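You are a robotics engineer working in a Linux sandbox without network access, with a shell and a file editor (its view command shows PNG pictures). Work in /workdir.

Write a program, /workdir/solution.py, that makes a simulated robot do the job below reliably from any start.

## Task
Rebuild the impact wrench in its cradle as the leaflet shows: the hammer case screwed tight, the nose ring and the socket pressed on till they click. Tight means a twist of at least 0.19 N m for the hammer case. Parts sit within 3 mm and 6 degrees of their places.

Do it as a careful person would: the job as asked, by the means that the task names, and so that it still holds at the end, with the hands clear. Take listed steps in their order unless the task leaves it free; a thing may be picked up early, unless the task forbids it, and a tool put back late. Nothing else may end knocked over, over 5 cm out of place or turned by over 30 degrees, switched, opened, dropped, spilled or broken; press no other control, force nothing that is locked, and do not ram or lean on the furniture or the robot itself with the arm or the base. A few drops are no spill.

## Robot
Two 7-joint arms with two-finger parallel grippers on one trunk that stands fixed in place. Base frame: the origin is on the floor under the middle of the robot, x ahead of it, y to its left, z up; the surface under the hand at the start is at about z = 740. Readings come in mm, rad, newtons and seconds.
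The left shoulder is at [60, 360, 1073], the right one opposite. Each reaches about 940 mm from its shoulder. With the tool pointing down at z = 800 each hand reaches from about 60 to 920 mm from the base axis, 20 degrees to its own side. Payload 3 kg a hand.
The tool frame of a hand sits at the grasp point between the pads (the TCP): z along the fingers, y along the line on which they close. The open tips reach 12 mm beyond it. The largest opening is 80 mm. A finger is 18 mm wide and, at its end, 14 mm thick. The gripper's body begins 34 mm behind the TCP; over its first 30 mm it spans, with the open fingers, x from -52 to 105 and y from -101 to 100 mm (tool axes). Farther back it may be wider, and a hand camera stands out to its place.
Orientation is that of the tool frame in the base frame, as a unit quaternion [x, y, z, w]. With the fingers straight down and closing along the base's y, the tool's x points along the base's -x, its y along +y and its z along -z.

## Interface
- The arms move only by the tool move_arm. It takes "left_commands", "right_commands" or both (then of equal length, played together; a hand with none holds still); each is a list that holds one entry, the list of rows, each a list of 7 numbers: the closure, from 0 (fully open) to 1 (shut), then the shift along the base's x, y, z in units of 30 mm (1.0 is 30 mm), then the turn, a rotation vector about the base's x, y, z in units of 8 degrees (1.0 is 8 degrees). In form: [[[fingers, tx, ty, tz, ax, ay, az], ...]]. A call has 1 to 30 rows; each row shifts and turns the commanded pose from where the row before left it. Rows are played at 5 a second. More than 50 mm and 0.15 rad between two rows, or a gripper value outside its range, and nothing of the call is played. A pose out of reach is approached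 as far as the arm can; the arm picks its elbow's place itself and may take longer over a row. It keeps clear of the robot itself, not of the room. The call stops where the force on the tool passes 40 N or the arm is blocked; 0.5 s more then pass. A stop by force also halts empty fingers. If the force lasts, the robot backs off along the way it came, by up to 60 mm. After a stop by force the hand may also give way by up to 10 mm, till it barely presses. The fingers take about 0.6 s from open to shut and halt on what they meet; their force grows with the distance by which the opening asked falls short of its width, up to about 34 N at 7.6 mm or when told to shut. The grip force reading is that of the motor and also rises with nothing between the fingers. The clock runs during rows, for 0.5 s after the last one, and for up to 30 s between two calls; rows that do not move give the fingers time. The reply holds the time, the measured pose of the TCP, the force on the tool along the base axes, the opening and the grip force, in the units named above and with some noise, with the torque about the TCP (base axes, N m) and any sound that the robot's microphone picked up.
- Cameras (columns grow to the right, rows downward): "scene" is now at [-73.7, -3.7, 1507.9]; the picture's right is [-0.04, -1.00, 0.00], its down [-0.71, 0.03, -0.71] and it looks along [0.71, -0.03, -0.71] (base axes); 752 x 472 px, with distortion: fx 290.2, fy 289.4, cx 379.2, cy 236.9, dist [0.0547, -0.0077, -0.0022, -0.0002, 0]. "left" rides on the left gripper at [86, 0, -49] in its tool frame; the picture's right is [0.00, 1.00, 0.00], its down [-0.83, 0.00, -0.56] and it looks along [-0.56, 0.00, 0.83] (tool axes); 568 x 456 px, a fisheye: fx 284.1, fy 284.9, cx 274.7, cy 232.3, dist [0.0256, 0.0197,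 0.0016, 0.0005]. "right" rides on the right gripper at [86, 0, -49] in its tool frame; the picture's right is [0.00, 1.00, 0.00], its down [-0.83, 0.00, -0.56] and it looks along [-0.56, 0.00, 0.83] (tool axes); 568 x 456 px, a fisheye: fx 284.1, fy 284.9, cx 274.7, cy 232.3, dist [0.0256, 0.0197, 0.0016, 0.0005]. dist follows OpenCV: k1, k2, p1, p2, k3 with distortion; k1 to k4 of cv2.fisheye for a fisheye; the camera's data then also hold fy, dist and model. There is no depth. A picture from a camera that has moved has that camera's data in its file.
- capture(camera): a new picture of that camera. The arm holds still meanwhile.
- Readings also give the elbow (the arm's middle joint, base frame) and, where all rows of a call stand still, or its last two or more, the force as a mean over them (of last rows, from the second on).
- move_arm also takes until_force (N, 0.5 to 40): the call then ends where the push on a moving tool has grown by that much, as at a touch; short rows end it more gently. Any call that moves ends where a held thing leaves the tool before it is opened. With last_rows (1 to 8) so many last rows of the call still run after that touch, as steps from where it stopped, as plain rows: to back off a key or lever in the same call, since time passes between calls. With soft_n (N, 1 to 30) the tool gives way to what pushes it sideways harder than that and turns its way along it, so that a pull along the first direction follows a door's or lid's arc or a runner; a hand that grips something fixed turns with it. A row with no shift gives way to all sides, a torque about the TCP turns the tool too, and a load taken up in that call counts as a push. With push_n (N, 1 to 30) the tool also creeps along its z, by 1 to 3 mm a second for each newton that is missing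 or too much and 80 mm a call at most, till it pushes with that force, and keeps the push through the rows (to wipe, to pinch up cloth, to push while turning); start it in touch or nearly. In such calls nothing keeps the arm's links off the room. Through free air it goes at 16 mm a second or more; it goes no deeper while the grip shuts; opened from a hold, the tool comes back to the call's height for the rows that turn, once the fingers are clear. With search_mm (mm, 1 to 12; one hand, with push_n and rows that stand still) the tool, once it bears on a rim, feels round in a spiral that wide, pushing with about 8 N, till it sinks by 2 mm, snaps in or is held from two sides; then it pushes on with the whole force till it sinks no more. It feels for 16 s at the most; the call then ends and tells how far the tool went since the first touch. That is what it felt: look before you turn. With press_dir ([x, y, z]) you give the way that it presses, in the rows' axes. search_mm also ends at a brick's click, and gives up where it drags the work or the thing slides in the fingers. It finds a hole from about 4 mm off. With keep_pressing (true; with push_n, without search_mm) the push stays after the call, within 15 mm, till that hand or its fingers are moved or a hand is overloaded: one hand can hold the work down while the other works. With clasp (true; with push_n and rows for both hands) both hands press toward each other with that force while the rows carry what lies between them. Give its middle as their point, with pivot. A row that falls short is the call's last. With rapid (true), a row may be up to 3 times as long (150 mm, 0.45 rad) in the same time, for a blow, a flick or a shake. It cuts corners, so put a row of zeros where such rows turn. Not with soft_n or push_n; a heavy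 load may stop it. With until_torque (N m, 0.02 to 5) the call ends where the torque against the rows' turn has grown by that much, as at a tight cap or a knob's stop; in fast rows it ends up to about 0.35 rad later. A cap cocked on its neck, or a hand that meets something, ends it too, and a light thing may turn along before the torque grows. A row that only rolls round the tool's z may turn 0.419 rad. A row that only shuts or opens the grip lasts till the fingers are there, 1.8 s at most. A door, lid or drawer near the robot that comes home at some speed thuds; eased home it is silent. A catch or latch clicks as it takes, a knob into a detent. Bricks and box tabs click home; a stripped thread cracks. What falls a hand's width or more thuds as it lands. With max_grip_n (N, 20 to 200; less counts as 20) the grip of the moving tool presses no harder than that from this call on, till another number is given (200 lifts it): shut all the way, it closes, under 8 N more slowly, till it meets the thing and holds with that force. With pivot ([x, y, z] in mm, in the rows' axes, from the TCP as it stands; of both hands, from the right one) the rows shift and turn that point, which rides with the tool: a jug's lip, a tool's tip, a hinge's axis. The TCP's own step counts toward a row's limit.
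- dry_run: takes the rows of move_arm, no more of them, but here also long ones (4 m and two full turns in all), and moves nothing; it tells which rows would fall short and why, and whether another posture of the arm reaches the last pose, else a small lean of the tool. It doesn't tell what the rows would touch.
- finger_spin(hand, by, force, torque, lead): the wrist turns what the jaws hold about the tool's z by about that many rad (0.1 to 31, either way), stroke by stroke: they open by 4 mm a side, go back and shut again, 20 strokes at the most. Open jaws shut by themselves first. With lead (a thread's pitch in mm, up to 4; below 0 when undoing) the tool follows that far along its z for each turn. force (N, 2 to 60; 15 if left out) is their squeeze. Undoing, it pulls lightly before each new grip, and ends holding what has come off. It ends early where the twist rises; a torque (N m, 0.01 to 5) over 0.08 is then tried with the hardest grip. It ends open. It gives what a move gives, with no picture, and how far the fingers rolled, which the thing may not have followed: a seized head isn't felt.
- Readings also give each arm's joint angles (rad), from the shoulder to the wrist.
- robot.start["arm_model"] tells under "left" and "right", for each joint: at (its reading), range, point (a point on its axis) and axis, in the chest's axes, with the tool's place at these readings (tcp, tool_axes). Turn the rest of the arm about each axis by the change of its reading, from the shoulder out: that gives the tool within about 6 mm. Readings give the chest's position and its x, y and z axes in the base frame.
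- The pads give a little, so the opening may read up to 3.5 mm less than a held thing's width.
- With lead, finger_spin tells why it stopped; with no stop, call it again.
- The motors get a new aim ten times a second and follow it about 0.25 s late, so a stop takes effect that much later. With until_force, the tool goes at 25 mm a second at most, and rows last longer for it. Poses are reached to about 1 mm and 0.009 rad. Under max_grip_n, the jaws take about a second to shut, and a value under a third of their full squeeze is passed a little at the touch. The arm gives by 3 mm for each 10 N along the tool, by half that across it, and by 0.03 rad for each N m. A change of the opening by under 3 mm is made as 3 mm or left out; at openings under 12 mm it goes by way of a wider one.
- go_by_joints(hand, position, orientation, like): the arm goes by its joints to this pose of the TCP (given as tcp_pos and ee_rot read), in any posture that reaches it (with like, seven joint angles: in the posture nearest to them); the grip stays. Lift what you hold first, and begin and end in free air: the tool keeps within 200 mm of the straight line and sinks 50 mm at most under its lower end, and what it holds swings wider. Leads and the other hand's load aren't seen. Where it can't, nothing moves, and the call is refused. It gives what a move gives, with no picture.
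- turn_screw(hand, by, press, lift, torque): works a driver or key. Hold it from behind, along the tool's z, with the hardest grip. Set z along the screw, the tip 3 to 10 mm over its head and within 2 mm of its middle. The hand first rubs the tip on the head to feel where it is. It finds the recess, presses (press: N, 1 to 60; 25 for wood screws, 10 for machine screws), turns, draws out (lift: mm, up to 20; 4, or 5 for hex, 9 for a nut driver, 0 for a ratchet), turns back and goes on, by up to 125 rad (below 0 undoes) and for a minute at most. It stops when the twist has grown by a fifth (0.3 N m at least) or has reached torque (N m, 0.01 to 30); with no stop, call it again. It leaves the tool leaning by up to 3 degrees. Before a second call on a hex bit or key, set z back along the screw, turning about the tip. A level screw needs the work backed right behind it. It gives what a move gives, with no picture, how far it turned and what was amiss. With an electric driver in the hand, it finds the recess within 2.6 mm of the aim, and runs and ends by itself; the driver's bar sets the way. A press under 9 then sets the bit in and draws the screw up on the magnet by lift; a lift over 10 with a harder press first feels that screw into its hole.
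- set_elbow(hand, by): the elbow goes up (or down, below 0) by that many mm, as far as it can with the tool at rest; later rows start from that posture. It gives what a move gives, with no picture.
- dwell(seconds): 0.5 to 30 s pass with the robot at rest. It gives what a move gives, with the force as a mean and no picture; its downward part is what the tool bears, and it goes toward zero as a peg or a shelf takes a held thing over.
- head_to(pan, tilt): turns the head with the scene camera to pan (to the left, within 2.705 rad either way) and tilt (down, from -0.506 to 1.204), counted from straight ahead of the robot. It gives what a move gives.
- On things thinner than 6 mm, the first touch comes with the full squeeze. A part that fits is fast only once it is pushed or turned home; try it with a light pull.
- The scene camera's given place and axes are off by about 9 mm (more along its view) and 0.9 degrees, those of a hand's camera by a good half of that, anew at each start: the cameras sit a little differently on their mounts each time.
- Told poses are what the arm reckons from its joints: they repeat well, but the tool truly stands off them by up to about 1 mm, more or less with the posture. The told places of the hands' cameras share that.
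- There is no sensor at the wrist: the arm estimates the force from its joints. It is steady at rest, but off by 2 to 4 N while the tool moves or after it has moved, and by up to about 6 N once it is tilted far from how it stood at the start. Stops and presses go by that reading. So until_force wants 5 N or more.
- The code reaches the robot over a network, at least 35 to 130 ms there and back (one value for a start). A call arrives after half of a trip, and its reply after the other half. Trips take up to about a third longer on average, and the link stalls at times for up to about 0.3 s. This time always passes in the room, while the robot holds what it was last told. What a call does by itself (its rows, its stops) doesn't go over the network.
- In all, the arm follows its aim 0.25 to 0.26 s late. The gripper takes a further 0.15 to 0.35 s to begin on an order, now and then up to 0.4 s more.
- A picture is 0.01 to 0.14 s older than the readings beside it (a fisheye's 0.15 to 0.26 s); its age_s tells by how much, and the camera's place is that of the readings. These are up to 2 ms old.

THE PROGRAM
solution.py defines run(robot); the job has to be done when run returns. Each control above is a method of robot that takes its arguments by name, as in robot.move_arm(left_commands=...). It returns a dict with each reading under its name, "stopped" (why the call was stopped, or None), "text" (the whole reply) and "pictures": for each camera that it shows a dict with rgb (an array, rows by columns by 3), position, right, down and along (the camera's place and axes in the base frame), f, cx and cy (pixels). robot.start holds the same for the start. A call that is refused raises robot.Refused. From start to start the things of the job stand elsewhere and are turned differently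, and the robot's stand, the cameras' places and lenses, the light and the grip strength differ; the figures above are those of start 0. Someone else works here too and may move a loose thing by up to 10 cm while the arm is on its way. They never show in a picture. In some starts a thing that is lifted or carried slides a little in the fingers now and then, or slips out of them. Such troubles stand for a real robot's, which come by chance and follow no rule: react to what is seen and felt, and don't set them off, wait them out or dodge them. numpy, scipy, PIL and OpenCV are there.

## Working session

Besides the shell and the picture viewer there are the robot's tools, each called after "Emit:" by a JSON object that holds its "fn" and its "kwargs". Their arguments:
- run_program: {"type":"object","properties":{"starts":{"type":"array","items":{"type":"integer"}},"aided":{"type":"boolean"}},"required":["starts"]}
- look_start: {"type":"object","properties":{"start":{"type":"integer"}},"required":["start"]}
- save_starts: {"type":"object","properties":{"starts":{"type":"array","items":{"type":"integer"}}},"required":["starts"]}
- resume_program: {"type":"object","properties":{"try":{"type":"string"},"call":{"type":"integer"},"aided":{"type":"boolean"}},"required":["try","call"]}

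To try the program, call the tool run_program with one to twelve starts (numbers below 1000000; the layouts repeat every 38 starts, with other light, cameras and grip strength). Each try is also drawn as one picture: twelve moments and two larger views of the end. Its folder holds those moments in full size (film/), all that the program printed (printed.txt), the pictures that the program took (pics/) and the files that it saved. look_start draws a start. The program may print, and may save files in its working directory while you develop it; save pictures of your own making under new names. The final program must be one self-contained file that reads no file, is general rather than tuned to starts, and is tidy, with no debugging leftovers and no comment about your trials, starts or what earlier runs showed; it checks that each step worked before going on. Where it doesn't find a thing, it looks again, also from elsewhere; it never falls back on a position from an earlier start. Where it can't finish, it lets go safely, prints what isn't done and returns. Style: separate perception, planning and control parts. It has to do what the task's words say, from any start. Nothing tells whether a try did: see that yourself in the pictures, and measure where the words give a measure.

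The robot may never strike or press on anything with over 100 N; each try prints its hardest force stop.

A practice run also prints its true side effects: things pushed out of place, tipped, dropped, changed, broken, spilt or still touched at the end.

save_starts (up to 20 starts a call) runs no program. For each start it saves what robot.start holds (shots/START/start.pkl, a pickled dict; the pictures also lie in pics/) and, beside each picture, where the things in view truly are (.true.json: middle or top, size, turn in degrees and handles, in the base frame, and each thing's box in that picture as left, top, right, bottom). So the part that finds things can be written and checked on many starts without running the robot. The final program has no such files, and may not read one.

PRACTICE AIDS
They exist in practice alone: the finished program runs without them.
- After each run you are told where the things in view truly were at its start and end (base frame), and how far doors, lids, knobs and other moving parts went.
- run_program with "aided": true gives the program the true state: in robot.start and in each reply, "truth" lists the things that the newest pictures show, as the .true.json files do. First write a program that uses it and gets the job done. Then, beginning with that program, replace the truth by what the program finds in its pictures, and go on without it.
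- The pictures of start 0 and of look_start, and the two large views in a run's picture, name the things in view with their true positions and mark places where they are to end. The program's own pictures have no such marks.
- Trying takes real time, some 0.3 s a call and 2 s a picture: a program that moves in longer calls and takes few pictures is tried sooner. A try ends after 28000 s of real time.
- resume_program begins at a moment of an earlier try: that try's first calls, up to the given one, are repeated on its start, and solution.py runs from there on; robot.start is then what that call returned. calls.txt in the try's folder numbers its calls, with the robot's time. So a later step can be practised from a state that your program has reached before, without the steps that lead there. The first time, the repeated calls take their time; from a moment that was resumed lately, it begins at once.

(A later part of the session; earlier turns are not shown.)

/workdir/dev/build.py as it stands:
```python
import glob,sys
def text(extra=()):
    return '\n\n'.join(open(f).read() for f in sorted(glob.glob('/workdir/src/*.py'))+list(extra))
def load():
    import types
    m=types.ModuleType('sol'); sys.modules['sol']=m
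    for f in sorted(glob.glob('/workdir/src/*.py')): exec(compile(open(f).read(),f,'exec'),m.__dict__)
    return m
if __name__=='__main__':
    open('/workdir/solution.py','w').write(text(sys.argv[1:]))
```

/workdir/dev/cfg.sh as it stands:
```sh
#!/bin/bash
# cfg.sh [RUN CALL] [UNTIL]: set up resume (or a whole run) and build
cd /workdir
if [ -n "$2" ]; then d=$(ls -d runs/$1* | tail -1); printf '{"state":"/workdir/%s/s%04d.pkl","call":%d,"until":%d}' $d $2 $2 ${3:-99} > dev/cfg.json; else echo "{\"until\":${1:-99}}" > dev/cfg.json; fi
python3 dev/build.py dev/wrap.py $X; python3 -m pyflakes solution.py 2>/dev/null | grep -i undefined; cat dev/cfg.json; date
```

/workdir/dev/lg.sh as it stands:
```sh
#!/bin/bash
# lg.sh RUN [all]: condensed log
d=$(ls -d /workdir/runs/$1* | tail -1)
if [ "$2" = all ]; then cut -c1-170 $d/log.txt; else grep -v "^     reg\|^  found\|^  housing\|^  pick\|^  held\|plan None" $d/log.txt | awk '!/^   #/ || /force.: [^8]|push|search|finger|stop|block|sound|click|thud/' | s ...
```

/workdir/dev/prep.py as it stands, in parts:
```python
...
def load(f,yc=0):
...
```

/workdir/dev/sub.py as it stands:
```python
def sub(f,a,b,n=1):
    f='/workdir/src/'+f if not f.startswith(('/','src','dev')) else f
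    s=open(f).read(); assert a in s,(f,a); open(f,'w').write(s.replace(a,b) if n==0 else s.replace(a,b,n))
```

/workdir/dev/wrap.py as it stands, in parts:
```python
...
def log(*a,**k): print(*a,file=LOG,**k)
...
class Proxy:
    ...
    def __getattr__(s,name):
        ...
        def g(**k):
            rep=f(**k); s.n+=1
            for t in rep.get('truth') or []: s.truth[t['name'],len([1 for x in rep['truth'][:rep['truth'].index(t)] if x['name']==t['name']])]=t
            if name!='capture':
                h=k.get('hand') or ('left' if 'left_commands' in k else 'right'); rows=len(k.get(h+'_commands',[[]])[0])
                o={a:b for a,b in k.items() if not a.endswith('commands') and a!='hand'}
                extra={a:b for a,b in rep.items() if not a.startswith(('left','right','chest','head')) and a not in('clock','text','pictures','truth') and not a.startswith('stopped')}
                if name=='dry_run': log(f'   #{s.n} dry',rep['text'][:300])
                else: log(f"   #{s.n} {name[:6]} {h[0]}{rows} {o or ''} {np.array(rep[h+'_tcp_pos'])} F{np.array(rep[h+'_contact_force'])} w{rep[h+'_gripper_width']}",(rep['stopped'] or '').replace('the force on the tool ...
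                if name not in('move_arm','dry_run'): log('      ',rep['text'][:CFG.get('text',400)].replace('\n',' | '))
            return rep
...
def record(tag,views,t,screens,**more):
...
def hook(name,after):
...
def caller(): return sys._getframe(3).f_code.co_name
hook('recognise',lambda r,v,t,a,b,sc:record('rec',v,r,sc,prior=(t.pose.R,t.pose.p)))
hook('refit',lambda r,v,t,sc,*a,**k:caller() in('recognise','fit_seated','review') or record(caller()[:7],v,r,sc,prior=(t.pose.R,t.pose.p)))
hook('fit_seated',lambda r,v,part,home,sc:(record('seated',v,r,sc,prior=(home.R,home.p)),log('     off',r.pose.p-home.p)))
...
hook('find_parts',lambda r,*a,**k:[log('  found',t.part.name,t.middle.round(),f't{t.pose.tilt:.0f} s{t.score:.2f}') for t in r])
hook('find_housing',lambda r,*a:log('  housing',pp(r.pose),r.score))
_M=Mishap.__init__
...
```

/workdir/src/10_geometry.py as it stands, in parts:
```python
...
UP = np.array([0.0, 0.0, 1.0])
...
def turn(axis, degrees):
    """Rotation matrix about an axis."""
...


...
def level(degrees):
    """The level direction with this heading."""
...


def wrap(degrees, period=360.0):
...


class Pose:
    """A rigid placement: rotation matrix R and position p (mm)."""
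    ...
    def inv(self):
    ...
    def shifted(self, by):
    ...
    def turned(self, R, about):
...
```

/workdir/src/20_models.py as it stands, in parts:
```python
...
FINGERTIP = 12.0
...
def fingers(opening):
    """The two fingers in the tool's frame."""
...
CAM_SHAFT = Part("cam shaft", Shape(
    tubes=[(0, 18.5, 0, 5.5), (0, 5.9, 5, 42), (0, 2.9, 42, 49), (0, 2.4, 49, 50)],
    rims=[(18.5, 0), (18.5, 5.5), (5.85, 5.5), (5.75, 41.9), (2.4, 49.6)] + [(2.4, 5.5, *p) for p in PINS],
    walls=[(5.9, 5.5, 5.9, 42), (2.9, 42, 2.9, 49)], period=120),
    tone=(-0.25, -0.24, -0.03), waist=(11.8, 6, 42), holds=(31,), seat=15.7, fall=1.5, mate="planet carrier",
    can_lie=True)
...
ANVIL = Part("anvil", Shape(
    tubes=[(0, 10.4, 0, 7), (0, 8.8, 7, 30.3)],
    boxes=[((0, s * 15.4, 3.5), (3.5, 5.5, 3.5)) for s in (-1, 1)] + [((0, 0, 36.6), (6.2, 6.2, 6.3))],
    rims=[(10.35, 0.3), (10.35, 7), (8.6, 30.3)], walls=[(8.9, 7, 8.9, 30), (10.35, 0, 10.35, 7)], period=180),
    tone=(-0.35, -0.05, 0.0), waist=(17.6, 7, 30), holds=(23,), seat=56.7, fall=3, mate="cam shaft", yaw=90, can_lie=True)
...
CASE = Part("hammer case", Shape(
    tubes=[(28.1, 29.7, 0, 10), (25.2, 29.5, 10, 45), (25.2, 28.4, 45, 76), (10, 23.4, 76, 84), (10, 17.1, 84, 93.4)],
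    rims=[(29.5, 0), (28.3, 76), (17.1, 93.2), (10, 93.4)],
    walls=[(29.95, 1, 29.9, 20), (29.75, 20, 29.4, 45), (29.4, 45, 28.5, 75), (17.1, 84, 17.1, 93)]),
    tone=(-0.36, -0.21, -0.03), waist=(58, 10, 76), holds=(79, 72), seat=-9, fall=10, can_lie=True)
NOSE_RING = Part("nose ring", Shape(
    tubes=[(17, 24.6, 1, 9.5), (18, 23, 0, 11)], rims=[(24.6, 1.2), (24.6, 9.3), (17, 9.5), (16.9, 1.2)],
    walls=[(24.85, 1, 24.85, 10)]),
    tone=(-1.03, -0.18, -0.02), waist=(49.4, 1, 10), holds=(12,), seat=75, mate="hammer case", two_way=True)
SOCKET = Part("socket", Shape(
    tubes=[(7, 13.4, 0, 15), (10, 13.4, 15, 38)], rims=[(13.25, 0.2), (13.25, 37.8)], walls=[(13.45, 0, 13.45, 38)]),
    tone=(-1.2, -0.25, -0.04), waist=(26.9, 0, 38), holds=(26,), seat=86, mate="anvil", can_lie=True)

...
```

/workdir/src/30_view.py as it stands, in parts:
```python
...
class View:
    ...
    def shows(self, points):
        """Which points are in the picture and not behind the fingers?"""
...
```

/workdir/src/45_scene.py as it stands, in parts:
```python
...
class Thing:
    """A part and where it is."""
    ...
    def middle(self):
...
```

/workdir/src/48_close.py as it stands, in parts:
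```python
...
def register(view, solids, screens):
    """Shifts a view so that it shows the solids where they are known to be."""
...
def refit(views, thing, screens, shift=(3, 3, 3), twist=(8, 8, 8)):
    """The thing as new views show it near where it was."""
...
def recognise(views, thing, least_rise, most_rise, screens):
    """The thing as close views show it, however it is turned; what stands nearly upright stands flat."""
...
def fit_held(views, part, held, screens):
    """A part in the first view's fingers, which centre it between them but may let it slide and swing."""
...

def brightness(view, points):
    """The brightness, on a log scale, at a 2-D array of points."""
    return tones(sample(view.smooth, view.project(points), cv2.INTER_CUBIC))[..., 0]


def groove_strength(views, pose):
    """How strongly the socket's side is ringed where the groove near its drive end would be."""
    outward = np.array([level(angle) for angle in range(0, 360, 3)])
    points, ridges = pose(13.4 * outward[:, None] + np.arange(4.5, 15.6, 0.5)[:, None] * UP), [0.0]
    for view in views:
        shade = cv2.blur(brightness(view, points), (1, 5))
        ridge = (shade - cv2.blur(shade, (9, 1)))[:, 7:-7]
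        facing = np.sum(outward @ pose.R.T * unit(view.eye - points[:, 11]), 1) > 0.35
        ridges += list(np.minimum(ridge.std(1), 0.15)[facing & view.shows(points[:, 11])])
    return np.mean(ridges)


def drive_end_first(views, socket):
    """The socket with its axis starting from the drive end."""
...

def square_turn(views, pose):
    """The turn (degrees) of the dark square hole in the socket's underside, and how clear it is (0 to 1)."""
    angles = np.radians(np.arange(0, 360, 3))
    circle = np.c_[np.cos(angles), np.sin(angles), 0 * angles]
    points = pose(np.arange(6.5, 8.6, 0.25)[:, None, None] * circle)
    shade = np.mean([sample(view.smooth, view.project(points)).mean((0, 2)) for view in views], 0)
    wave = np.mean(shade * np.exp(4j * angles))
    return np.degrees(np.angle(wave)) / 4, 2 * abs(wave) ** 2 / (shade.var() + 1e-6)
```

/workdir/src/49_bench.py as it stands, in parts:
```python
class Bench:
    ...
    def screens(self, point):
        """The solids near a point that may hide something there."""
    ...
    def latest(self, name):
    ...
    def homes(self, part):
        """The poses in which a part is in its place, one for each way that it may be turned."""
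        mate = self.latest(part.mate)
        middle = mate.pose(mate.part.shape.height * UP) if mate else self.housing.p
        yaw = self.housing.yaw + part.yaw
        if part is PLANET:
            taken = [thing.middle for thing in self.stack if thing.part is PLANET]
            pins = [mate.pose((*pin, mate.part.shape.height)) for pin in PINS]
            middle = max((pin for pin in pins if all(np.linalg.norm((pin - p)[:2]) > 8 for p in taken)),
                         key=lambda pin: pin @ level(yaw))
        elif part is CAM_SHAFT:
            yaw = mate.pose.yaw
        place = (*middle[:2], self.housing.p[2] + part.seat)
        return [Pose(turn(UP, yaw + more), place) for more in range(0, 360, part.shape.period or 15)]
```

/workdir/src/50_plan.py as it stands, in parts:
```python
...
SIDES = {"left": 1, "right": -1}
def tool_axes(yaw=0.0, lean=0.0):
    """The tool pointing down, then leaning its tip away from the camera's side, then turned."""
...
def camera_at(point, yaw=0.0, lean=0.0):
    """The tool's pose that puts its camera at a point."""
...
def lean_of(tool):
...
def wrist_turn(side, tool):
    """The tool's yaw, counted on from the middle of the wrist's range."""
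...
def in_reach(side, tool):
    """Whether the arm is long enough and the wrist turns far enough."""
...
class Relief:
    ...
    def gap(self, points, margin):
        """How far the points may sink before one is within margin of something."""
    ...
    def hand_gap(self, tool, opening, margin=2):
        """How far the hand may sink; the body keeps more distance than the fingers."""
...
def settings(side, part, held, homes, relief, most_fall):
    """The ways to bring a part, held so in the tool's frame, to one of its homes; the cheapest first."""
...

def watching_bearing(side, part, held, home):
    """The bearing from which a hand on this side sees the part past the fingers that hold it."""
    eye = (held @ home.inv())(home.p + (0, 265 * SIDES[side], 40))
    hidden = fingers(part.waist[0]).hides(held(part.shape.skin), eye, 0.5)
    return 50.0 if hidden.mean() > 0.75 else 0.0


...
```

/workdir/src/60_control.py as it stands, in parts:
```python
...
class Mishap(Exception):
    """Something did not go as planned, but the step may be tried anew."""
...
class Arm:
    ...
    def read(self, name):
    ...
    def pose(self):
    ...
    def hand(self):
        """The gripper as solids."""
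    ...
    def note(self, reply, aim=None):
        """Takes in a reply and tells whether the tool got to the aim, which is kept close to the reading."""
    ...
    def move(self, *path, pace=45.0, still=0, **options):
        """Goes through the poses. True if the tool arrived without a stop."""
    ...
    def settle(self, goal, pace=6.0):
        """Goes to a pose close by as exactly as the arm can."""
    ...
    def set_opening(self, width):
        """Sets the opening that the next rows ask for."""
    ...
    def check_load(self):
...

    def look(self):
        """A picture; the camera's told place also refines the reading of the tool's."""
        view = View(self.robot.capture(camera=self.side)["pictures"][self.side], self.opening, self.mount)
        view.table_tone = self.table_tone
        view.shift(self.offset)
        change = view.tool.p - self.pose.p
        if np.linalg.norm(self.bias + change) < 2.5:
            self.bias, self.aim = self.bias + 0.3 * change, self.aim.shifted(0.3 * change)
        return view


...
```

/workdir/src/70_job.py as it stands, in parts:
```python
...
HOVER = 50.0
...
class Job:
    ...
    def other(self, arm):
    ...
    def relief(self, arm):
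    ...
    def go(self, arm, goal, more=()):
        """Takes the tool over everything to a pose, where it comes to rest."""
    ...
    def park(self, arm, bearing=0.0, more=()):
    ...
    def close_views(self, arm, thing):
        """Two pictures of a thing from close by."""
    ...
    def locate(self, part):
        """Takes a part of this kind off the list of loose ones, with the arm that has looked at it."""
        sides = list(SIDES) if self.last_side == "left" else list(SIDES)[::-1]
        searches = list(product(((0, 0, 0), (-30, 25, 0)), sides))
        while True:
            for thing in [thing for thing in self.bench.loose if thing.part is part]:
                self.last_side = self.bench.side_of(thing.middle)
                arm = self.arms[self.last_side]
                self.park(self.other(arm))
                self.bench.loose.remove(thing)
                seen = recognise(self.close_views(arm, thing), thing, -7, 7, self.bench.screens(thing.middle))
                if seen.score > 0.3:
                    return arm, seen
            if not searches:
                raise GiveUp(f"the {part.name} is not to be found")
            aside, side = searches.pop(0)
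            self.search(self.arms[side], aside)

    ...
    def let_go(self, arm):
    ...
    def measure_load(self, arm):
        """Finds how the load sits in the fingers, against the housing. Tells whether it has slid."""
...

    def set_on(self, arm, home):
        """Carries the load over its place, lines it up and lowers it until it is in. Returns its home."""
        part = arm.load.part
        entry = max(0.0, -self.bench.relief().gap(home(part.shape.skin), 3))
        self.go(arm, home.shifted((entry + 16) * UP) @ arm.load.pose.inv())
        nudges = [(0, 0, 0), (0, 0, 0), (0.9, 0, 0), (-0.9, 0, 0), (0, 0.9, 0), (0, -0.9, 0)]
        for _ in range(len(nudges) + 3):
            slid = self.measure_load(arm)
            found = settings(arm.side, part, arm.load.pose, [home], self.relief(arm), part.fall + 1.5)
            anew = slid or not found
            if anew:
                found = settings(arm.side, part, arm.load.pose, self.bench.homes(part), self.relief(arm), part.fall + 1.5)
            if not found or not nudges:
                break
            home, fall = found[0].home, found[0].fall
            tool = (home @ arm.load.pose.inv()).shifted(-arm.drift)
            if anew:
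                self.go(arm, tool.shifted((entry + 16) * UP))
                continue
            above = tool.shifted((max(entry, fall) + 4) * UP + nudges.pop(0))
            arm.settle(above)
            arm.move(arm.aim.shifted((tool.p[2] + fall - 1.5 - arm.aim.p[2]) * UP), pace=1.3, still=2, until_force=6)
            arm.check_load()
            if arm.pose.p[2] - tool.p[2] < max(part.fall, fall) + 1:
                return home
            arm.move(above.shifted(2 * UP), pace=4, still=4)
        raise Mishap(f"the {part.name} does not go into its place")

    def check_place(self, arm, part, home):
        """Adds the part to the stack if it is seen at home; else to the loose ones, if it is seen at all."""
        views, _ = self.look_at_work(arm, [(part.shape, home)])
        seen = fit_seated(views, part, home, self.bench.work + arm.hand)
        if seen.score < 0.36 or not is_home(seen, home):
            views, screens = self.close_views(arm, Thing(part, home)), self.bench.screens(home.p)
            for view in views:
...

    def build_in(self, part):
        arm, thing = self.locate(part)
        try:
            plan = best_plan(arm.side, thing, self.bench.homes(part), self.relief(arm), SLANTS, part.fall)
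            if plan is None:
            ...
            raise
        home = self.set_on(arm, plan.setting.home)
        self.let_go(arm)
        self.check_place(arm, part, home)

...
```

```bash
cd /workdir && python3 - <<'E'
import sys; sys.path.insert(0,'dev')
from sub import sub
sub('50_plan.py','''def watching_bearing(''','''def showing(side, held, housing):
    """Poses for a holding hand and for the other one, whose camera then sees the underside of the load."""
    spot, across = housing.p + (-60, 0, 185), np.array([0.0, SIDES[side], 0.0])
    tools = [Pose(turn(np.cross(UP, across), tilt) @ turn(UP, yaw), spot) @ held.inv()
             for tilt, yaw in product((25, 45, 65), range(0, 360, 15))]
    holder = min(tools, key=lambda tool: 9 * (not in_reach(side, tool)) - 2 * tool.axis @ -across * (tool.axis @ across > 0)
                 + lean_of(tool) / 30 + wrist_turn(side, tool)[1] / 150)
    return holder, camera_at(spot - 150 * across - 30 * UP, 90 * SIDES[side], 55)


def from_above(side, point, relief, opening):
    """The handiest pose that points straight down at a point."""
    tools = [Pose(tool_axes(yaw), point) for yaw in range(0, 360, 15)]
    return min(tools, key=lambda tool: wrist_turn(side, tool)[1] - 20 * min(relief.hand_gap(tool, opening), 0))


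def watching_bearing(''')
sub('50_plan.py','''9 * (not in_reach(side, tool)) - 2 * tool.axis @ -across * (tool.axis @ across > 0)
''','''9 * (not in_reach(side, tool)) + 2 * max(tool.axis @ across, 0)
''')
sub('48_close.py','''def brightness(''','''def fit_square(views, anvil, screens):
    """The anvil, turned and shifted as its square drive shows."""
    starts = [Thing(ANVIL, anvil.pose @ Pose(turn(UP, yaw))) for yaw in range(-40, 41, 10)]
    return max((refit(views, start, screens, (0.7, 0.7, 0.3), (0.1, 0.1, 6)) for start in starts), key=lambda seen: seen.score)


def brightness(''')
sub('49_bench.py','''        elif part is CAM_SHAFT:
            yaw = mate.pose.yaw
        place = (*middle[:2], self.housing.p[2] + part.seat)
        return [Pose(turn(UP, yaw + more), place) for more in range(0, 360, part.shape.period or 15)]''','''        elif part in (CAM_SHAFT, SOCKET):
            yaw = mate.pose.yaw
        place = (*middle[:2], self.housing.p[2] + part.seat)
        period = 90 if part is SOCKET else part.shape.period or 15
        return [Pose(turn(UP, yaw + more), place) for more in range(0, 360, period)]''')
sub('20_models.py','holds=(12,), seat=75, mate','holds=(12,), seat=75, fall=8, mate')
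sub('20_models.py','holds=(26,), seat=86, mate','holds=(26,), seat=87, fall=9, mate')
sub('60_control.py','''    def look(self):''','''    def press(self, depth, force):
        """Pushes straight down until the force is reached. Returns the reply."""
        rows = self.rows([self.aim.shifted(-depth * UP)], pace=1.5, still=2)
        reply = self.robot.move_arm(**{f"{self.side}_commands": [rows]}, until_force=force)
        self.note(reply)
        return reply

    def spin(self, angle, torque, lead):
        """Screws in what stands between the fingers. Returns the reply."""
        reply = self.robot.finger_spin(hand=self.side, by=angle, force=15, torque=torque, lead=lead)
        self.note(reply)
        self.set_opening(self.opening)
        return reply

    def look(self):''')
s=open('src/70_job.py').read()
a=s.index('    def set_on(self, arm, home):'); b=s.index('    def check_place(')
s=s[:a]+'''    def choose_setting(self, arm, homes):
        part = arm.load.part
        return next(iter(settings(arm.side, part, arm.load.pose, homes, self.relief(arm), part.fall + 1.5)), None)

    def set_on(self, arm):
        """Carries the load over its place, lines it up and lowers it until it is in. Returns its home."""
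        part, setting = arm.load.part, None
        nudges = [(0, 0, 0), (0, 0, 0), (0.9, 0, 0), (-0.9, 0, 0), (0, 0.9, 0), (0, -0.9, 0)]
        for _ in range(len(nudges) + 3):
            if setting is None:
                setting = self.choose_setting(arm, self.bench.homes(part))
                if setting is None:
                    break
                entry = max(0.0, -self.bench.relief().gap(setting.home(part.shape.skin), 3))
                self.go(arm, setting.home.shifted((entry + 16) * UP) @ arm.load.pose.inv())
            setting = None if self.measure_load(arm) else self.choose_setting(arm, [setting.home])
            if not nudges:
                break
            if setting is None:
                continue
            tool = (setting.home @ arm.load.pose.inv()).shifted(-arm.drift)
            above = tool.shifted((max(entry, setting.fall) + 4) * UP + nudges.pop(0))
            arm.settle(above)
            arm.move(arm.aim.shifted((tool.p[2] + setting.fall - 1.5 - arm.aim.p[2]) * UP), pace=1.3, still=2, until_force=6)
            arm.check_load()
            if arm.pose.p[2] - tool.p[2] < max(part.fall, setting.fall) + 1:
                return setting.home
            arm.move(above.shifted(2 * UP), pace=4, still=4)
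        raise Mishap(f"the {part.name} does not go into its place")

    def find_square(self, arm):
        """Shows the held socket's underside to the other hand, to learn how its square hole is turned."""
        watcher = self.other(arm)
        holding, watching = showing(arm.side, arm.load.pose, self.bench.housing)
        self.go(arm, holding)
        watcher.move(watching.shifted(60 * SIDES[watcher.side] * level(90)), watching, still=4)
        views = [arm.look(), watcher.look(), watcher.look()]
        watcher.move(watching.shifted(60 * SIDES[watcher.side] * level(90)))
        self.park(watcher)
        arm.check_load()
        seen = fit_held(views[:2], SOCKET, arm.load.pose, arm.hand[:1])
        angle, clear = square_turn(views[1:], refit(views[1:], seen, (), (1, 1, 1), (0.1, 0.1, 0.1)).pose)
        arm.load = Thing(SOCKET, views[0].tool.inv() @ seen.pose @ Pose(turn(UP, angle)))
        if clear < 0.15:
            raise Mishap("the socket's square hole is not seen")

    def look_at_anvil(self, arm):
        anvil = self.bench.latest("anvil")
        views = self.close_views(arm, Thing(NOSE_RING, self.bench.latest("nose ring").pose.shifted(10 * UP)))
        for view in views:
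            register(view, self.bench.work, ())
        anvil.pose = fit_square(views, anvil, [thing.solid for thing in self.bench.stack[-2:]]).pose

    def tighten(self, arm, home):
        """Screws the hammer case down."""
        arm.set_opening(CASE.waist[0] + 10)
        tool = from_above(arm.side, home((CASE.holds[0] + 9) * UP), self.relief(arm), CASE.waist[0] + 10)
        self.go(arm, tool.shifted(35 * UP), [(CASE.shape, home.shifted(9 * UP))])
        arm.move(tool, pace=5, still=2, until_force=8)
        for _ in range(3):
            reply = arm.spin(31, 0.3, 2)
            if "torque" in reply["text"].split("\\n")[0]:
                break
        arm.move(arm.aim.shifted(HOVER * UP), pace=10, still=4)

    def press_home(self, arm, part, home):
        """Presses a part down with the fingertips."""
        opening = 37 if part is NOSE_RING else 6
        tool = from_above(arm.side, home((part.shape.height + FINGERTIP) * UP), self.relief(arm), opening)
        arm.set_opening(opening)
        self.go(arm, tool.shifted((part.fall + 6) * UP), [(part.shape, home.shifted(part.fall * UP))])
        arm.press(part.fall + 6 + 14, 34)
        arm.move(tool.shifted(HOVER * UP), pace=10, still=4)

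'''+s[b:]
s=s.replace('''        arm, thing = self.locate(part)
        try:
            plan''','''        if part is SOCKET:
            self.look_at_anvil(self.arms[self.last_side])
        arm, thing = self.locate(part)
        try:
            plan''').replace('''        home = self.set_on(arm, plan.setting.home)
        self.let_go(arm)
''','''        if part is SOCKET:
            self.find_square(arm)
        home = self.set_on(arm)
        self.let_go(arm)
        if part is CASE:
            self.tighten(arm, home)
        elif part in (NOSE_RING, SOCKET):
            self.press_home(arm, part, home)
''').replace('''                seen = recognise(self.close_views(arm, thing), thing, -7, 7, self.bench.screens(thing.middle))
                if seen.score > 0.3:
                    return arm, seen''','''                views = self.close_views(arm, thing)
                seen = recognise(views, thing, -7, 7, self.bench.screens(thing.middle))
                if seen.score > 0.3:
                    return arm, drive_end_first(views, seen) if part is SOCKET else seen''')
open('src/70_job.py','w').write(s)
sub('dev/wrap.py','''hook('find_housing\'''','''hook('square_turn',lambda r,v,p:(record('square',v[:1],Thing(SOCKET,p),[]),log('  square',r)))
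hook('fit_square',lambda r,v,a,sc:record('drive',v,r,sc,prior=(a.pose.R,a.pose.p)))
hook('groove_strength',lambda r,*a:log(f'  groove {r:.3f}'))
hook('find_housing\'''')
sub('dev/wrap.py',"caller() in('recognise','fit_seated','review')","caller() in('recognise','fit_seated','review','<genexpr>','find_square')")
sub('dev/wrap.py',"if name not in('move_arm','dry_run'):","if name not in('move_arm','dry_run') or k.get('until_force',0)>20:")
sub('dev/wrap.py',"CFG.get('text',400)","CFG.get('text',1500)")
E
cat dev/t31.py >/dev/null; cd dev; V=1 python3 t31.py 4 8 2>&1 | tail -44
```

```text
4
   stator         [589. 349. 765.] t1 cost 6.8 lean 1>0 contact 8.0 fall 20.1 yaw -47>-32 3.1s
   rotor          [842. 195. 772.] t0 cost 2.2 lean 10>10 contact 14.0 fall 0.0 yaw -60>-30 1.1s
   bearing plate  [714. 223. 755.] t2 cost 3.9 lean 2>0 contact 6.5 fall 7.1 yaw -58>-28 1.0s
   planet carrier [712. 147. 754.] t17 cost 7.9 lean 3>20 contact 4.0 fall 5.0 yaw -92>18 0.3s
   planet gear    [786. 295. 759.] t1 cost 3.5 lean 1>0 contact 7.5 fall 0.0 yaw -55>-10 1.2s
   planet gear    [776. 257. 759.] t3 cost 2.5 lean 3>0 contact 7.5 fall 0.0 yaw -59>-60 0.9s
   planet gear    [776. 335. 758.] t1 cost 4.9 lean 1>0 contact 7.5 fall 9.1 yaw -39>-115 1.8s
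   ring gear      [601. 198. 756.] t1 cost 1.4 lean 1>0 contact 11.0 fall 0.0 yaw -65>-35 1.1s
   cam shaft      [677. 287. 774.] t0 cost 1.0 lean 0>0 contact 18.0 fall 0.0 yaw -14>-52 0.8s
   spring seat    [ 655. -180.  761.] t2 cost 4.8 lean 2>0 contact 3.0 fall 5.8 yaw 65>36 1.6s
   spring         [ 573. -159.  753.] t87 cost 4.8 lean 27>60 contact 15.5 fall 0.0 yaw 2>210 0.2s
   hammer         [ 632. -310.  763.] t1 cost 1.3 lean 1>0 contact 15.0 fall 1.1 yaw 74>62 0.8s
   anvil          [ 722. -178.  770.] t1 cost 0.8 lean 1>0 contact 18.0 fall 0.0 yaw 63>63 0.6s
   thrust washer  [ 723. -240.  759.] t1 cost 4.4 lean 1>0 contact 3.0 fall 5.6 yaw 55>55 1.1s
   hop hammer case [ 825. -172.  777.] t91@-56 lean 22 -> [ 690.87 -395.85  769.7 ] t90.0@-136 y-136.5 cost 6.3 1s
   hammer case    [ 657. -428.  770.] t90 cost 4.0 lean 30>60 contact 14.5 fall 0.0 yaw 44>210 0.2s
   nose ring      [ 802. -286.  755.] t1 cost 1.6 lean 1>0 contact 8.0 fall 0.0 yaw 43>58 0.8s
   socket         [ 736. -357.  760.] t66 cost 4.4 lean 6>60 contact 21.0 fall 0.0 yaw -99>181 0.2s
8
   stator         [554. 319. 760.] t13 cost 7.4 lean 13>0 contact 8.0 fall 20.1 yaw -47>-32 2.9s
   rotor          [746. 424. 753.] t92 cost 7.2 lean 32>60 contact 8.5 fall 0.0 yaw -93>-210 0.2s
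   bearing plate  [628. 147. 752.] t16 cost 4.2 lean 16>0 contact 6.5 fall 7.1 yaw -71>-36 1.1s
   planet carrier [821. 365. 759.] t1 cost 4.5 lean 1>0 contact 3.0 fall 0.8 yaw 23>-35 0.3s
   planet gear    [786. 294. 759.] t1 cost 3.5 lean 1>0 contact 7.5 fall 0.0 yaw -54>-9 1.4s
   planet gear    [776. 257. 759.] t3 cost 2.6 lean 3>0 contact 7.5 fall 0.0 yaw -61>-61 1.2s
   planet gear    [776. 335. 759.] t1 cost 5.0 lean 1>0 contact 7.5 fall 10.3 yaw -50>-110 1.7s
   ring gear      [700. 208. 756.] t0 cost 1.5 lean 0>0 contact 11.0 fall 0.0 yaw -52>-32 0.9s
   cam shaft      [648. 326. 775.] t0 cost 0.9 lean 0>0 contact 18.0 fall 0.0 yaw -34>-67 0.9s
   spring seat    [ 631. -200.  760.] t2 cost 4.9 lean 2>0 contact 3.0 fall 5.8 yaw 63>33 2.0s
   spring         [ 556. -198.  751.] t0 cost 1.7 lean 0>0 contact 16.0 fall 0.0 yaw 1>31 0.8s
   hammer         [ 617. -429.  754.] t1 cost 1.2 lean 1>0 contact 15.0 fall 1.1 yaw 26>54 0.8s
   anvil          [ 845. -349.  760.] t0 cost 1.1 lean 0>0 contact 18.0 fall 0.0 yaw 112>50 0.4s
   thrust washer  [ 698. -262.  759.] t1 cost 4.5 lean 1>0 contact 3.0 fall 5.6 yaw 39>54 1.0s
   hammer case    [ 789. -251.  777.] t91 cost 4.2 lean 39>52 contact 15.5 fall 0.0 yaw 90>15 0.2s
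   nose ring      [ 570. -288.  752.] t18 cost 3.0 lean 5>20 contact 8.0 fall 0.3 yaw 166>56 0.7s
   socket         [ 772. -405.  754.] t92 cost 7.1 lean 32>60 contact 21.0 fall 0.0 yaw 60>-0 0.1s
```

```bash
cd /workdir && dev/cfg.sh
```

```text
{"until":99}
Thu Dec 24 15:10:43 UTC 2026
```

Emit:
{"fn": "run_program", "kwargs": {"starts": [8]}}

```text
start 8: the program ran to its end; ended at 1185 s after 465 calls; force stops 0; side effects: iw bumper is still touched; picture: runs/023_start8/film.png
truly, at the start (base frame, mm): copper wound stator middle [553.0, 320.0, 760.0], turned 93.0 degrees; magnet rotor middle [745.0, 425.0, 753.0], turned -2.0 degrees; bearing plate middle [627.0, 148.0, 752.0], turned -66.0 degrees; planet carrier middle [820.0, 365.0, 758.0], turned -153.0 degrees; brass planet gear middle [775.0, 335.0, 758.0], turned -90.0 degrees; brass planet gear middle [785.0, 295.0, 758.0], turned -90.0 degrees; brass planet gear middle [775.0, 257.0, 758.0], turned -90.0 degrees; ring gear middle [699.0, 209.0, 756.0], turned -100.0 degrees; cam shaft middle [647.0, 327.0, 774.0], turned -177.0 degrees; brass spring seat middle [630.0, -200.0, 761.0], turned -90.0 degrees; blue spring middle [555.0, -198.0, 751.0], turned 162.0 degrees; impact hammer middle [617.0, -429.0, 755.0], turned 65.0 degrees; winged anvil middle [844.0, -349.0, 761.0], turned 150.0 degrees; white thrust washer middle [697.0, -262.0, 758.0], turned -90.0 degrees; hammer case middle [788.0, -251.0, 778.0], turned 3.0 degrees; rubber nose ring middle [569.0, -288.0, 753.0], turned -170.0 degrees
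truly, at the end (base frame, mm): winged anvil middle [665.0, 0.0, 894.0], turned 90.0 degrees; hammer case middle [665.0, 1.0, 852.0], turned -113.0 degrees; rubber nose ring middle [560.0, -285.0, 751.0], turned -171.0 degrees; black nut socket middle [771.0, -405.0, 754.0], turned 61.0 degrees; hammer parts board middle [700.0, -266.0, 751.0], turned -90.0 degrees; motor parts board middle [698.0, 264.0, 751.0], turned -90.0 degrees; stripped wrench body middle [734.0, 1.0, 805.0], turned -90.0 degrees; service cradle middle [740.0, 0.0, 767.0], turned -90.0 degrees; wrench leaflet middle [1039.0, 49.0, 873.0], turned -75.0 degrees
Trying again: the fingers do not hold the rotor.
Trying again: the anvil has moved.
Trying again: the anvil has moved.
Trying again: the fingers do not hold the nose ring.
Trying again: the fingers do not hold the nose ring.
Trying again: the fingers do not hold the nose ring.
Trying again: the fingers do not hold the nose ring.
Trying again: the fingers do not hold the nose ring.
Trying again: the fingers do not hold the nose ring.
Trying again: the fingers do not hold the nose ring.
Trying again: the fingers do not hold the nose ring.
   raise GiveUp(f"the {STEPS[done].name} could not be built in")
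<run_path>.GiveUp: the nose ring could not be built in
```

```bash
cd /workdir && dev/lg.sh 023 | grep -v "slid\|  off\|  plan" | head -150
```

```text
STEP 0 stator call 30 t=86s cpu=69
 rec stator [556.82 320.12 745.19] t12.5@180 y179.9 s0.63
 plan cost 7.4 grasp [549.27 320.17 779.37] lean 12 yaw -45 home [666.18 -0.5 772.06] t0.0@0 y-164.9 fall 20.1
 #45 l24 {uf: 6} [666.1 -0.2 828.1] F[-0.6 -0.1 -1.6] w45.1 stopped in row 23 (left hand): touch 
 seated stator [666.11 -0.7 772.11] t0.0@-5 y-164.9 s0.51
 off [-0.07 -0.2 0.05]
STEP 1 rotor call 49 t=114s cpu=74
 rec rotor [744.6 393.23 753.46] t89.8@89 y88.8 s0.48
 plan cost 5.2 grasp [745.96 455.83 756.47] lean 30 yaw -91 home [666.18 -0.5 767.06] t0.0@0 y-29.9 fall 0.0
 #58 l26 [727.7 353.1 799.6] F[ 0.8 1.7 -2.2] w0.0 stopped in row 6 (left hand): the held thing left the tool; the commanded pose is now the measured 
 MISHAP the fingers do not hold the rotor
STEP 1 rotor call 59 t=125s cpu=75
 rec rotor [732.02 371.85 753.23] t89.0@69 y68.6 s0.53
 plan cost 7.5 grasp [752.87 430.55 761.72] lean 32 yaw -116 home [666.18 -0.5 767.06] t0.0@0 y-14.9 fall 0.0
 #99 l26 {uf: 6} [659.8 3.7 831.3] F[-1.8 -0.3 2.3] w8.8 
 seated rotor [666.4 0.08 767.02] t0.0@-171 y-14.9 s0.14
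 off [ 0.22 0.58 -0.04]
 seated rotor [665.33 -0.81 766.83] t0.2@-170 y-14.9 s0.50
 off [-0.84 -0.31 -0.23]
 rec rotor [665.12 -0.88 766.74] t0.0@167 y0.0 s0.55
STEP 2 bearing plate call 108 t=178s cpu=84
 rec bearing [627. 149.49 746.67] t15.5@-97 y-80.6 s0.50
 plan cost 4.4 grasp [626.5 145.25 762.09] lean 15 yaw -82 home [665.14 -0.85 804.06] t0.0@0 y-29.9 fall 7.1
 #121 l21 {uf: 6} [664.8 -0.1 828.6] F[-0.5 0.4 1.5] w47.2 stopped in row 19 (left hand): touch 
 seated bearing [665.41 -1.24 804.52] t0.3@83 y-30.0 s0.48
 off [ 0.28 -0.4 0.47]
STEP 3 planet carrier call 125 t=198s cpu=87
 rec planet [821.04 363.95 751.02] t0.0@31 y56.6 s0.62
 plan cost 4.2 grasp [821.04 363.95 761.69] lean 0 yaw 31 home [665.14 -0.85 816.06] t0.0@0 y0.1 fall 2.5
 #139 l16 {uf: 6} [664.8 -1. 830.5] F[-0.6 -0.4 0.2] w36.8 stopped in row 15 (left hand): touch 
 seated planet [665.14 -1.3 816.59] t0.2@-163 y-1.2 s0.51
 off [ 0. -0.45 0.53]
STEP 4 planet gear call 143 t=221s cpu=89
 rec planet [783.46 296.37 755.83] t0.0@95 y-0.0 s0.59
 plan cost 3.5 grasp [783.46 296.37 768.33] lean 10 yaw -55 home [677.18 -1.56 820.86] t0.0@0 y45.1 fall 1.2
 #157 l17 {uf: 6} [677. -1.6 836.3] F[-1.3 -0.2 0.9] w12.6 stopped in row 16 (left hand): touch 
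 seated planet [677.75 -2.36 821.44] t0.1@-0 y45.1 s0.38
 off [ 0.57 -0.79 0.58]
STEP 5 planet gear call 161 t=243s cpu=91
 rec planet [773.24 336.24 756.23] t0.0@120 y-90.1 s0.61
 plan cost 2.4 grasp [773.24 336.24 768.73] lean 0 yaw -45 home [659.25 9.29 820.86] t0.0@0 y-104.9 fall 0.0
 #176 l17 {uf: 6} [659.6 8.9 847.3] F[-0.1 1.2 0.8] w12.6 stopped in row 6 (left hand): touch 
 #182 l17 {uf: 6} [659.4 8.7 835.3] F[-0.1 0.3 0.9] w12.6 stopped in row 16 (left hand): touch 
 seated planet [659.51 9.38 820.82] t0.0@36 y-104.9 s0.40
 off [ 0.26 0.09 -0.04]
STEP 6 planet gear call 186 t=272s cpu=94
 rec planet [773.97 258.13 755.89] t0.0@87 y0.1 s0.60
 plan cost 3.8 grasp [773.97 258.13 768.39] lean 0 yaw -48 home [658.82 -11.67 820.86] t0.0@0 y-74.9 fall 0.0
 #200 l17 {uf: 6} [658.3 -11.8 835.3] F[0.3 0. 1. ] w12.6 stopped in row 16 (left hand): touch 
 seated planet [658.86 -11.75 820.67] t0.0@-73 y-74.9 s0.43
 off [ 0.04 -0.08 -0.19]
STEP 7 ring gear call 204 t=294s cpu=97
 rec ring ge [698.25 209.94 750.11] t0.0@150 y0.0 s0.63
 plan cost 1.5 grasp [698.25 209.94 764.11] lean 0 yaw -60 home [665.09 -1.31 816.06] t0.0@0 y30.1 fall 0.0
 #217 l18 {uf: 6} [663.9 -0.8 830.7] F[0. 0. 1.2] w47.9 stopped in row 17 (left hand): touch 
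 seated ring ge [665.36 -2. 816.94] t0.4@127 y30.1 s0.58
 off [ 0.27 -0.69 0.88]
STEP 8 cam shaft call 221 t=314s cpu=99
 rec cam sha [645.08 327.2 750.05] t0.0@165 y33.7 s0.63
 plan cost 0.9 grasp [645.08 327.2 781.05] lean 0 yaw -15 home [665.09 -1.31 830.26] t0.0@0 y-1.2 fall 0.0
 #234 l10 {uf: 6} [664.5 -1.6 862.2] F[ 0.5 -0.2 1.4] w11.2 stopped in row 10 (left hand): touch 
 seated cam sha [665.24 -2.11 831.42] t0.2@155 y-1.4 s0.51
 off [ 0.15 -0.8 1.16]
STEP 9 spring seat call 238 t=336s cpu=102
 rec spring [ 630.67 -200.95 757.29] t0.0@98 y-90.0 s0.56
 plan cost 5.0 grasp [ 630.67 -200.95 764.29] lean 0 yaw 68 home [665.11 -2.05 835.56] t0.0@0 y-119.9 fall 7.0
 #252 r30 {uf: 6} [664.9 -2.5 852.2] F[-1. 0. -0.1] w30.8 
 #253 r6 {uf: 6} [665.2 -2.3 848.7] F[-1.3 -0.6 3.6] w30.8 
 seated spring [665.6 -2.28 835.89] t0.0@51 y-119.9 s0.52
 off [ 0.49 -0.23 0.33]
STEP 10 spring call 257 t=368s cpu=106
 rec spring [ 555.71 -198.72 739.93] t0.0@-110 y-0.0 s0.53
 plan cost 2.8 grasp [ 555.71 -198.72 761.64] lean 0 yaw 70 home [665.11 -2.05 838.76] t0.0@0 y-29.9 fall 0.0
 #270 r10 {uf: 6} [664.4 -1.3 860.5] F[-0.2 0. 4.7] w27.3 
 seated spring [665.4 -1.31 838.68] t0.1@75 y-29.9 s0.53
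 off [ 0.29 0.75 -0.08]
STEP 11 hammer call 274 t=390s cpu=108
 rec hammer [ 617.35 -430.18 739.93] t0.0@118 y62.5 s0.52
 plan cost 1.2 grasp [ 617.35 -430.18 757.93] lean 0 yaw 28 home [665.11 -2.05 849.06] t0.0@0 y90.1 fall 1.1
 #288 r29 {uf: 6} [663.8 -2.6 866.1] F[-0.6 -0.8 -1.8] w46.5 
 seated hammer [665.45 -1.57 849.12] t0.4@-124 y90.7 s0.56
 off [0.33 0.49 0.06]
STEP 12 anvil call 292 t=420s cpu=111
 rec anvil [ 587.22 -239.06 741.87] t18.2@-176 y-172.3 s0.33
 plan cost 3.6 grasp [ 579.92 -239.6 764.17] lean 18 yaw 49 home [665.11 -2.05 871.26] t0.0@0 y-89.9 fall 0.0
 MISHAP the anvil has moved
STEP 12 anvil call 298 t=429s cpu=113
 rec anvil [ 586.1 -238.4 741.91] t16.8@-173 y-172.9 s0.33
 plan cost 2.9 grasp [ 579.52 -239.22 763.93] lean 17 yaw 37 home [665.11 -2.05 871.26] t0.0@0 y-89.9 fall 0.0
 MISHAP the anvil has moved
STEP 12 anvil call 304 t=438s cpu=115
 rec anvil [ 585.8 -246.92 743.79] t3.2@-109 y-0.6 s0.25
 rec anvil [ 845.18 -349.84 739.86] t0.0@-92 y147.7 s0.49
 plan cost 1.2 grasp [ 845.18 -349.84 762.86] lean 0 yaw 103 home [665.11 -2.05 871.26] t0.0@0 y90.1 fall 0.0
 #346 r15 {uf: 6} [664.5 -2.1 894.8] F[-0.4 -0.2 3.1] w17.1 
 seated anvil [665.19 -2.35 871.69] t0.2@167 y89.4 s0.52
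 off [ 0.08 -0.3 0.43]
STEP 13 thrust washer call 350 t=507s cpu=130
 rec thrust [ 697.39 -262.48 757.07] t0.0@151 y90.1 s0.65
 plan cost 4.7 grasp [ 697.39 -262.48 764.07] lean 0 yaw 31 home [665.02 -2.31 878.26] t0.0@0 y120.1 fall 6.1
 #363 r29 {uf: 6} [665.4 -1.8 891.3] F[-1.3 -0.2 2.4] w28.3 
 seated thrust [665.74 -2.2 878.07] t0.1@94 y120.1 s0.53
 off [ 0.72 0.11 -0.19]
STEP 14 hammer case call 367 t=535s cpu=132
 rec hammer [ 788.37 -298.79 778.94] t90.9@90 y90.2 s0.47
 plan cost 4.0 grasp [ 788.17 -226.8 777.86] lean 39 yaw 90 home [666.18 -0.5 805.56] t0.0@0 y45.1 fall 2.7
 #382 r30 {uf: 6} [664.1 0.2 908.2] F[ 1.3 -0.8 -3. ] w57.7 
 #383 r27 {uf: 6} [664.3 -0.2 882.5] F[ 0.6 0.1 -2.7] w57.7 stopped in row 21 (right hand): touch 
 #388 finger r0 {'by': 31, 'force': 15, 'torque': 0.3, 'lead': 2} [665.2 0.5 889.9] F[ 0.5 0. -0.9] w72.1 {'fingers rolled': 18.5, 'strokes': 7}
 clock: 956.1 | left_tcp_pos: [656.0, 165.6, 888.2] | left_ee_rot: [0.675, 0.673, -0.213, 0.214] | left_contact_force: [0.4, 0.8, -0.2] | left_mean fo
 #389 finger r0 {'by': 31, 'force': 15, 'torque': 0.3, 'lead': 2} [665.6 0.8 890.4] F[-0.1 0.8 -1.1] w70.7 the twist at the wrist rose to the torque a
 clock: 978.1 | left_tcp_pos: [656.1, 165.6, 888.2] | left_ee_rot: [0.675, 0.673, -0.213, 0.214] | left_contact_force: [0.4, 1.7, -0.7] | left_mean fo
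 #390 finger r0 {'by': 31, 'force': 15, 'torque': 0.3, 'lead': 2} [665.6 0.8 892.8] F[-0.8 0. -0.6] w70.3 the twist at the wrist rose to the torque as
 clock: 991.0 | left_tcp_pos: [656.0, 165.6, 888.2] | left_ee_rot: [0.675, 0.673, -0.213, 0.214] | left_contact_force: [0.4, 1.9, -0.7] | left_mean fo
 seated hammer [666.37 -0.68 806.15] t0.5@62 y45.1 s0.46
 off [ 0.2 -0.17 0.59]
STEP 15 nose ring call 393 t=656s cpu=135
 rec nose ri [ 571.15 -288.85 747.77] t19.4@177 y166.8 s0.49
 plan cost 2.6 grasp [ 567.09 -288.67 759.61] lean 10 yaw 163 home [666.76 0.05 889.56] t0.0@0 y60.1 fall 0.0
 MISHAP the fingers do not hold the nose ring
STEP 15 nose ring call 402 t=667s cpu=136
 rec nose ri [ 571.32 -288.03 747.81] t18.7@178 y166.9 s0.51
 plan cost 2.9 grasp [ 566.99 -287.87 760.62] lean 19 yaw -17 home [666.76 0.05 889.56] t0.0@0 y-119.9 fall 0.0
 MISHAP the fingers do not hold the nose ring
STEP 15 nose ring call 411 t=680s cpu=138
 rec nose ri [ 571.07 -287.9 747.55] t18.7@175 y166.7 s0.49
 plan cost 3.0 grasp [ 567.12 -287.62 759.68] lean 9 yaw 161 home [666.76 0.05 889.56] t0.0@0 y45.1 fall 0.6
 MISHAP the fingers do not hold the nose ring
STEP 15 nose ring call 420 t=692s cpu=140
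 rec nose ri [ 569.01 -288.27 747.55] t16.6@179 y166.9 s0.51
 plan cost 2.8 grasp [ 564.99 -288.23 761. ] lean 17 yaw 29 home [666.76 0.05 889.56] t0.0@0 y-164.9 fall 0.0
 MISHAP the fingers do not hold the nose ring
STEP 15 nose ring call 429 t=703s cpu=142
 rec nose ri [ 568.53 -288.77 747.14] t15.8@-180 y166.9 s0.52
 plan cost 2.7 grasp [ 565.16 -288.85 759.43] lean 9 yaw 151 home [666.76 0.05 889.56] t0.0@0 y75.1 fall 0.0
 MISHAP the fingers do not hold the nose ring
STEP 15 nose ring call 438 t=713s cpu=144
 rec nose ri [ 565.97 -287.41 746.18] t14.2@-179 y160.6 s0.50
 plan cost 2.7 grasp [ 562.5 -287.44 759.9 ] lean 14 yaw 31 home [666.76 0.05 889.56] t0.0@0 y-179.9 fall 0.0
 MISHAP the fingers do not hold the nose ring
STEP 15 nose ring call 447 t=725s cpu=146
 rec nose ri [ 563.45 -286.93 746.03] t13.8@-177 y160.7 s0.50
 plan cost 2.4 grasp [ 560.59 -287.06 757.68] lean 24 yaw 3 home [666.76 0.05 889.56] t0.0@0 y-149.9 fall 0.0
 MISHAP the fingers do not hold the nose ring
STEP 15 nose ring call 456 t=735s cpu=147
 rec nose ri [ 561.93 -285.67 745.89] t13.2@-177 y-160.5 s0.52
 plan cost 2.6 grasp [ 558.74 -285.85 759.44] lean 13 yaw 33 home [666.76 0.05 889.56] t0.0@0 y-134.9 fall 0.0
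 MISHAP the fingers do not hold the nose ring
 File "solution.py", line 1991, in run
 job.finish()
```

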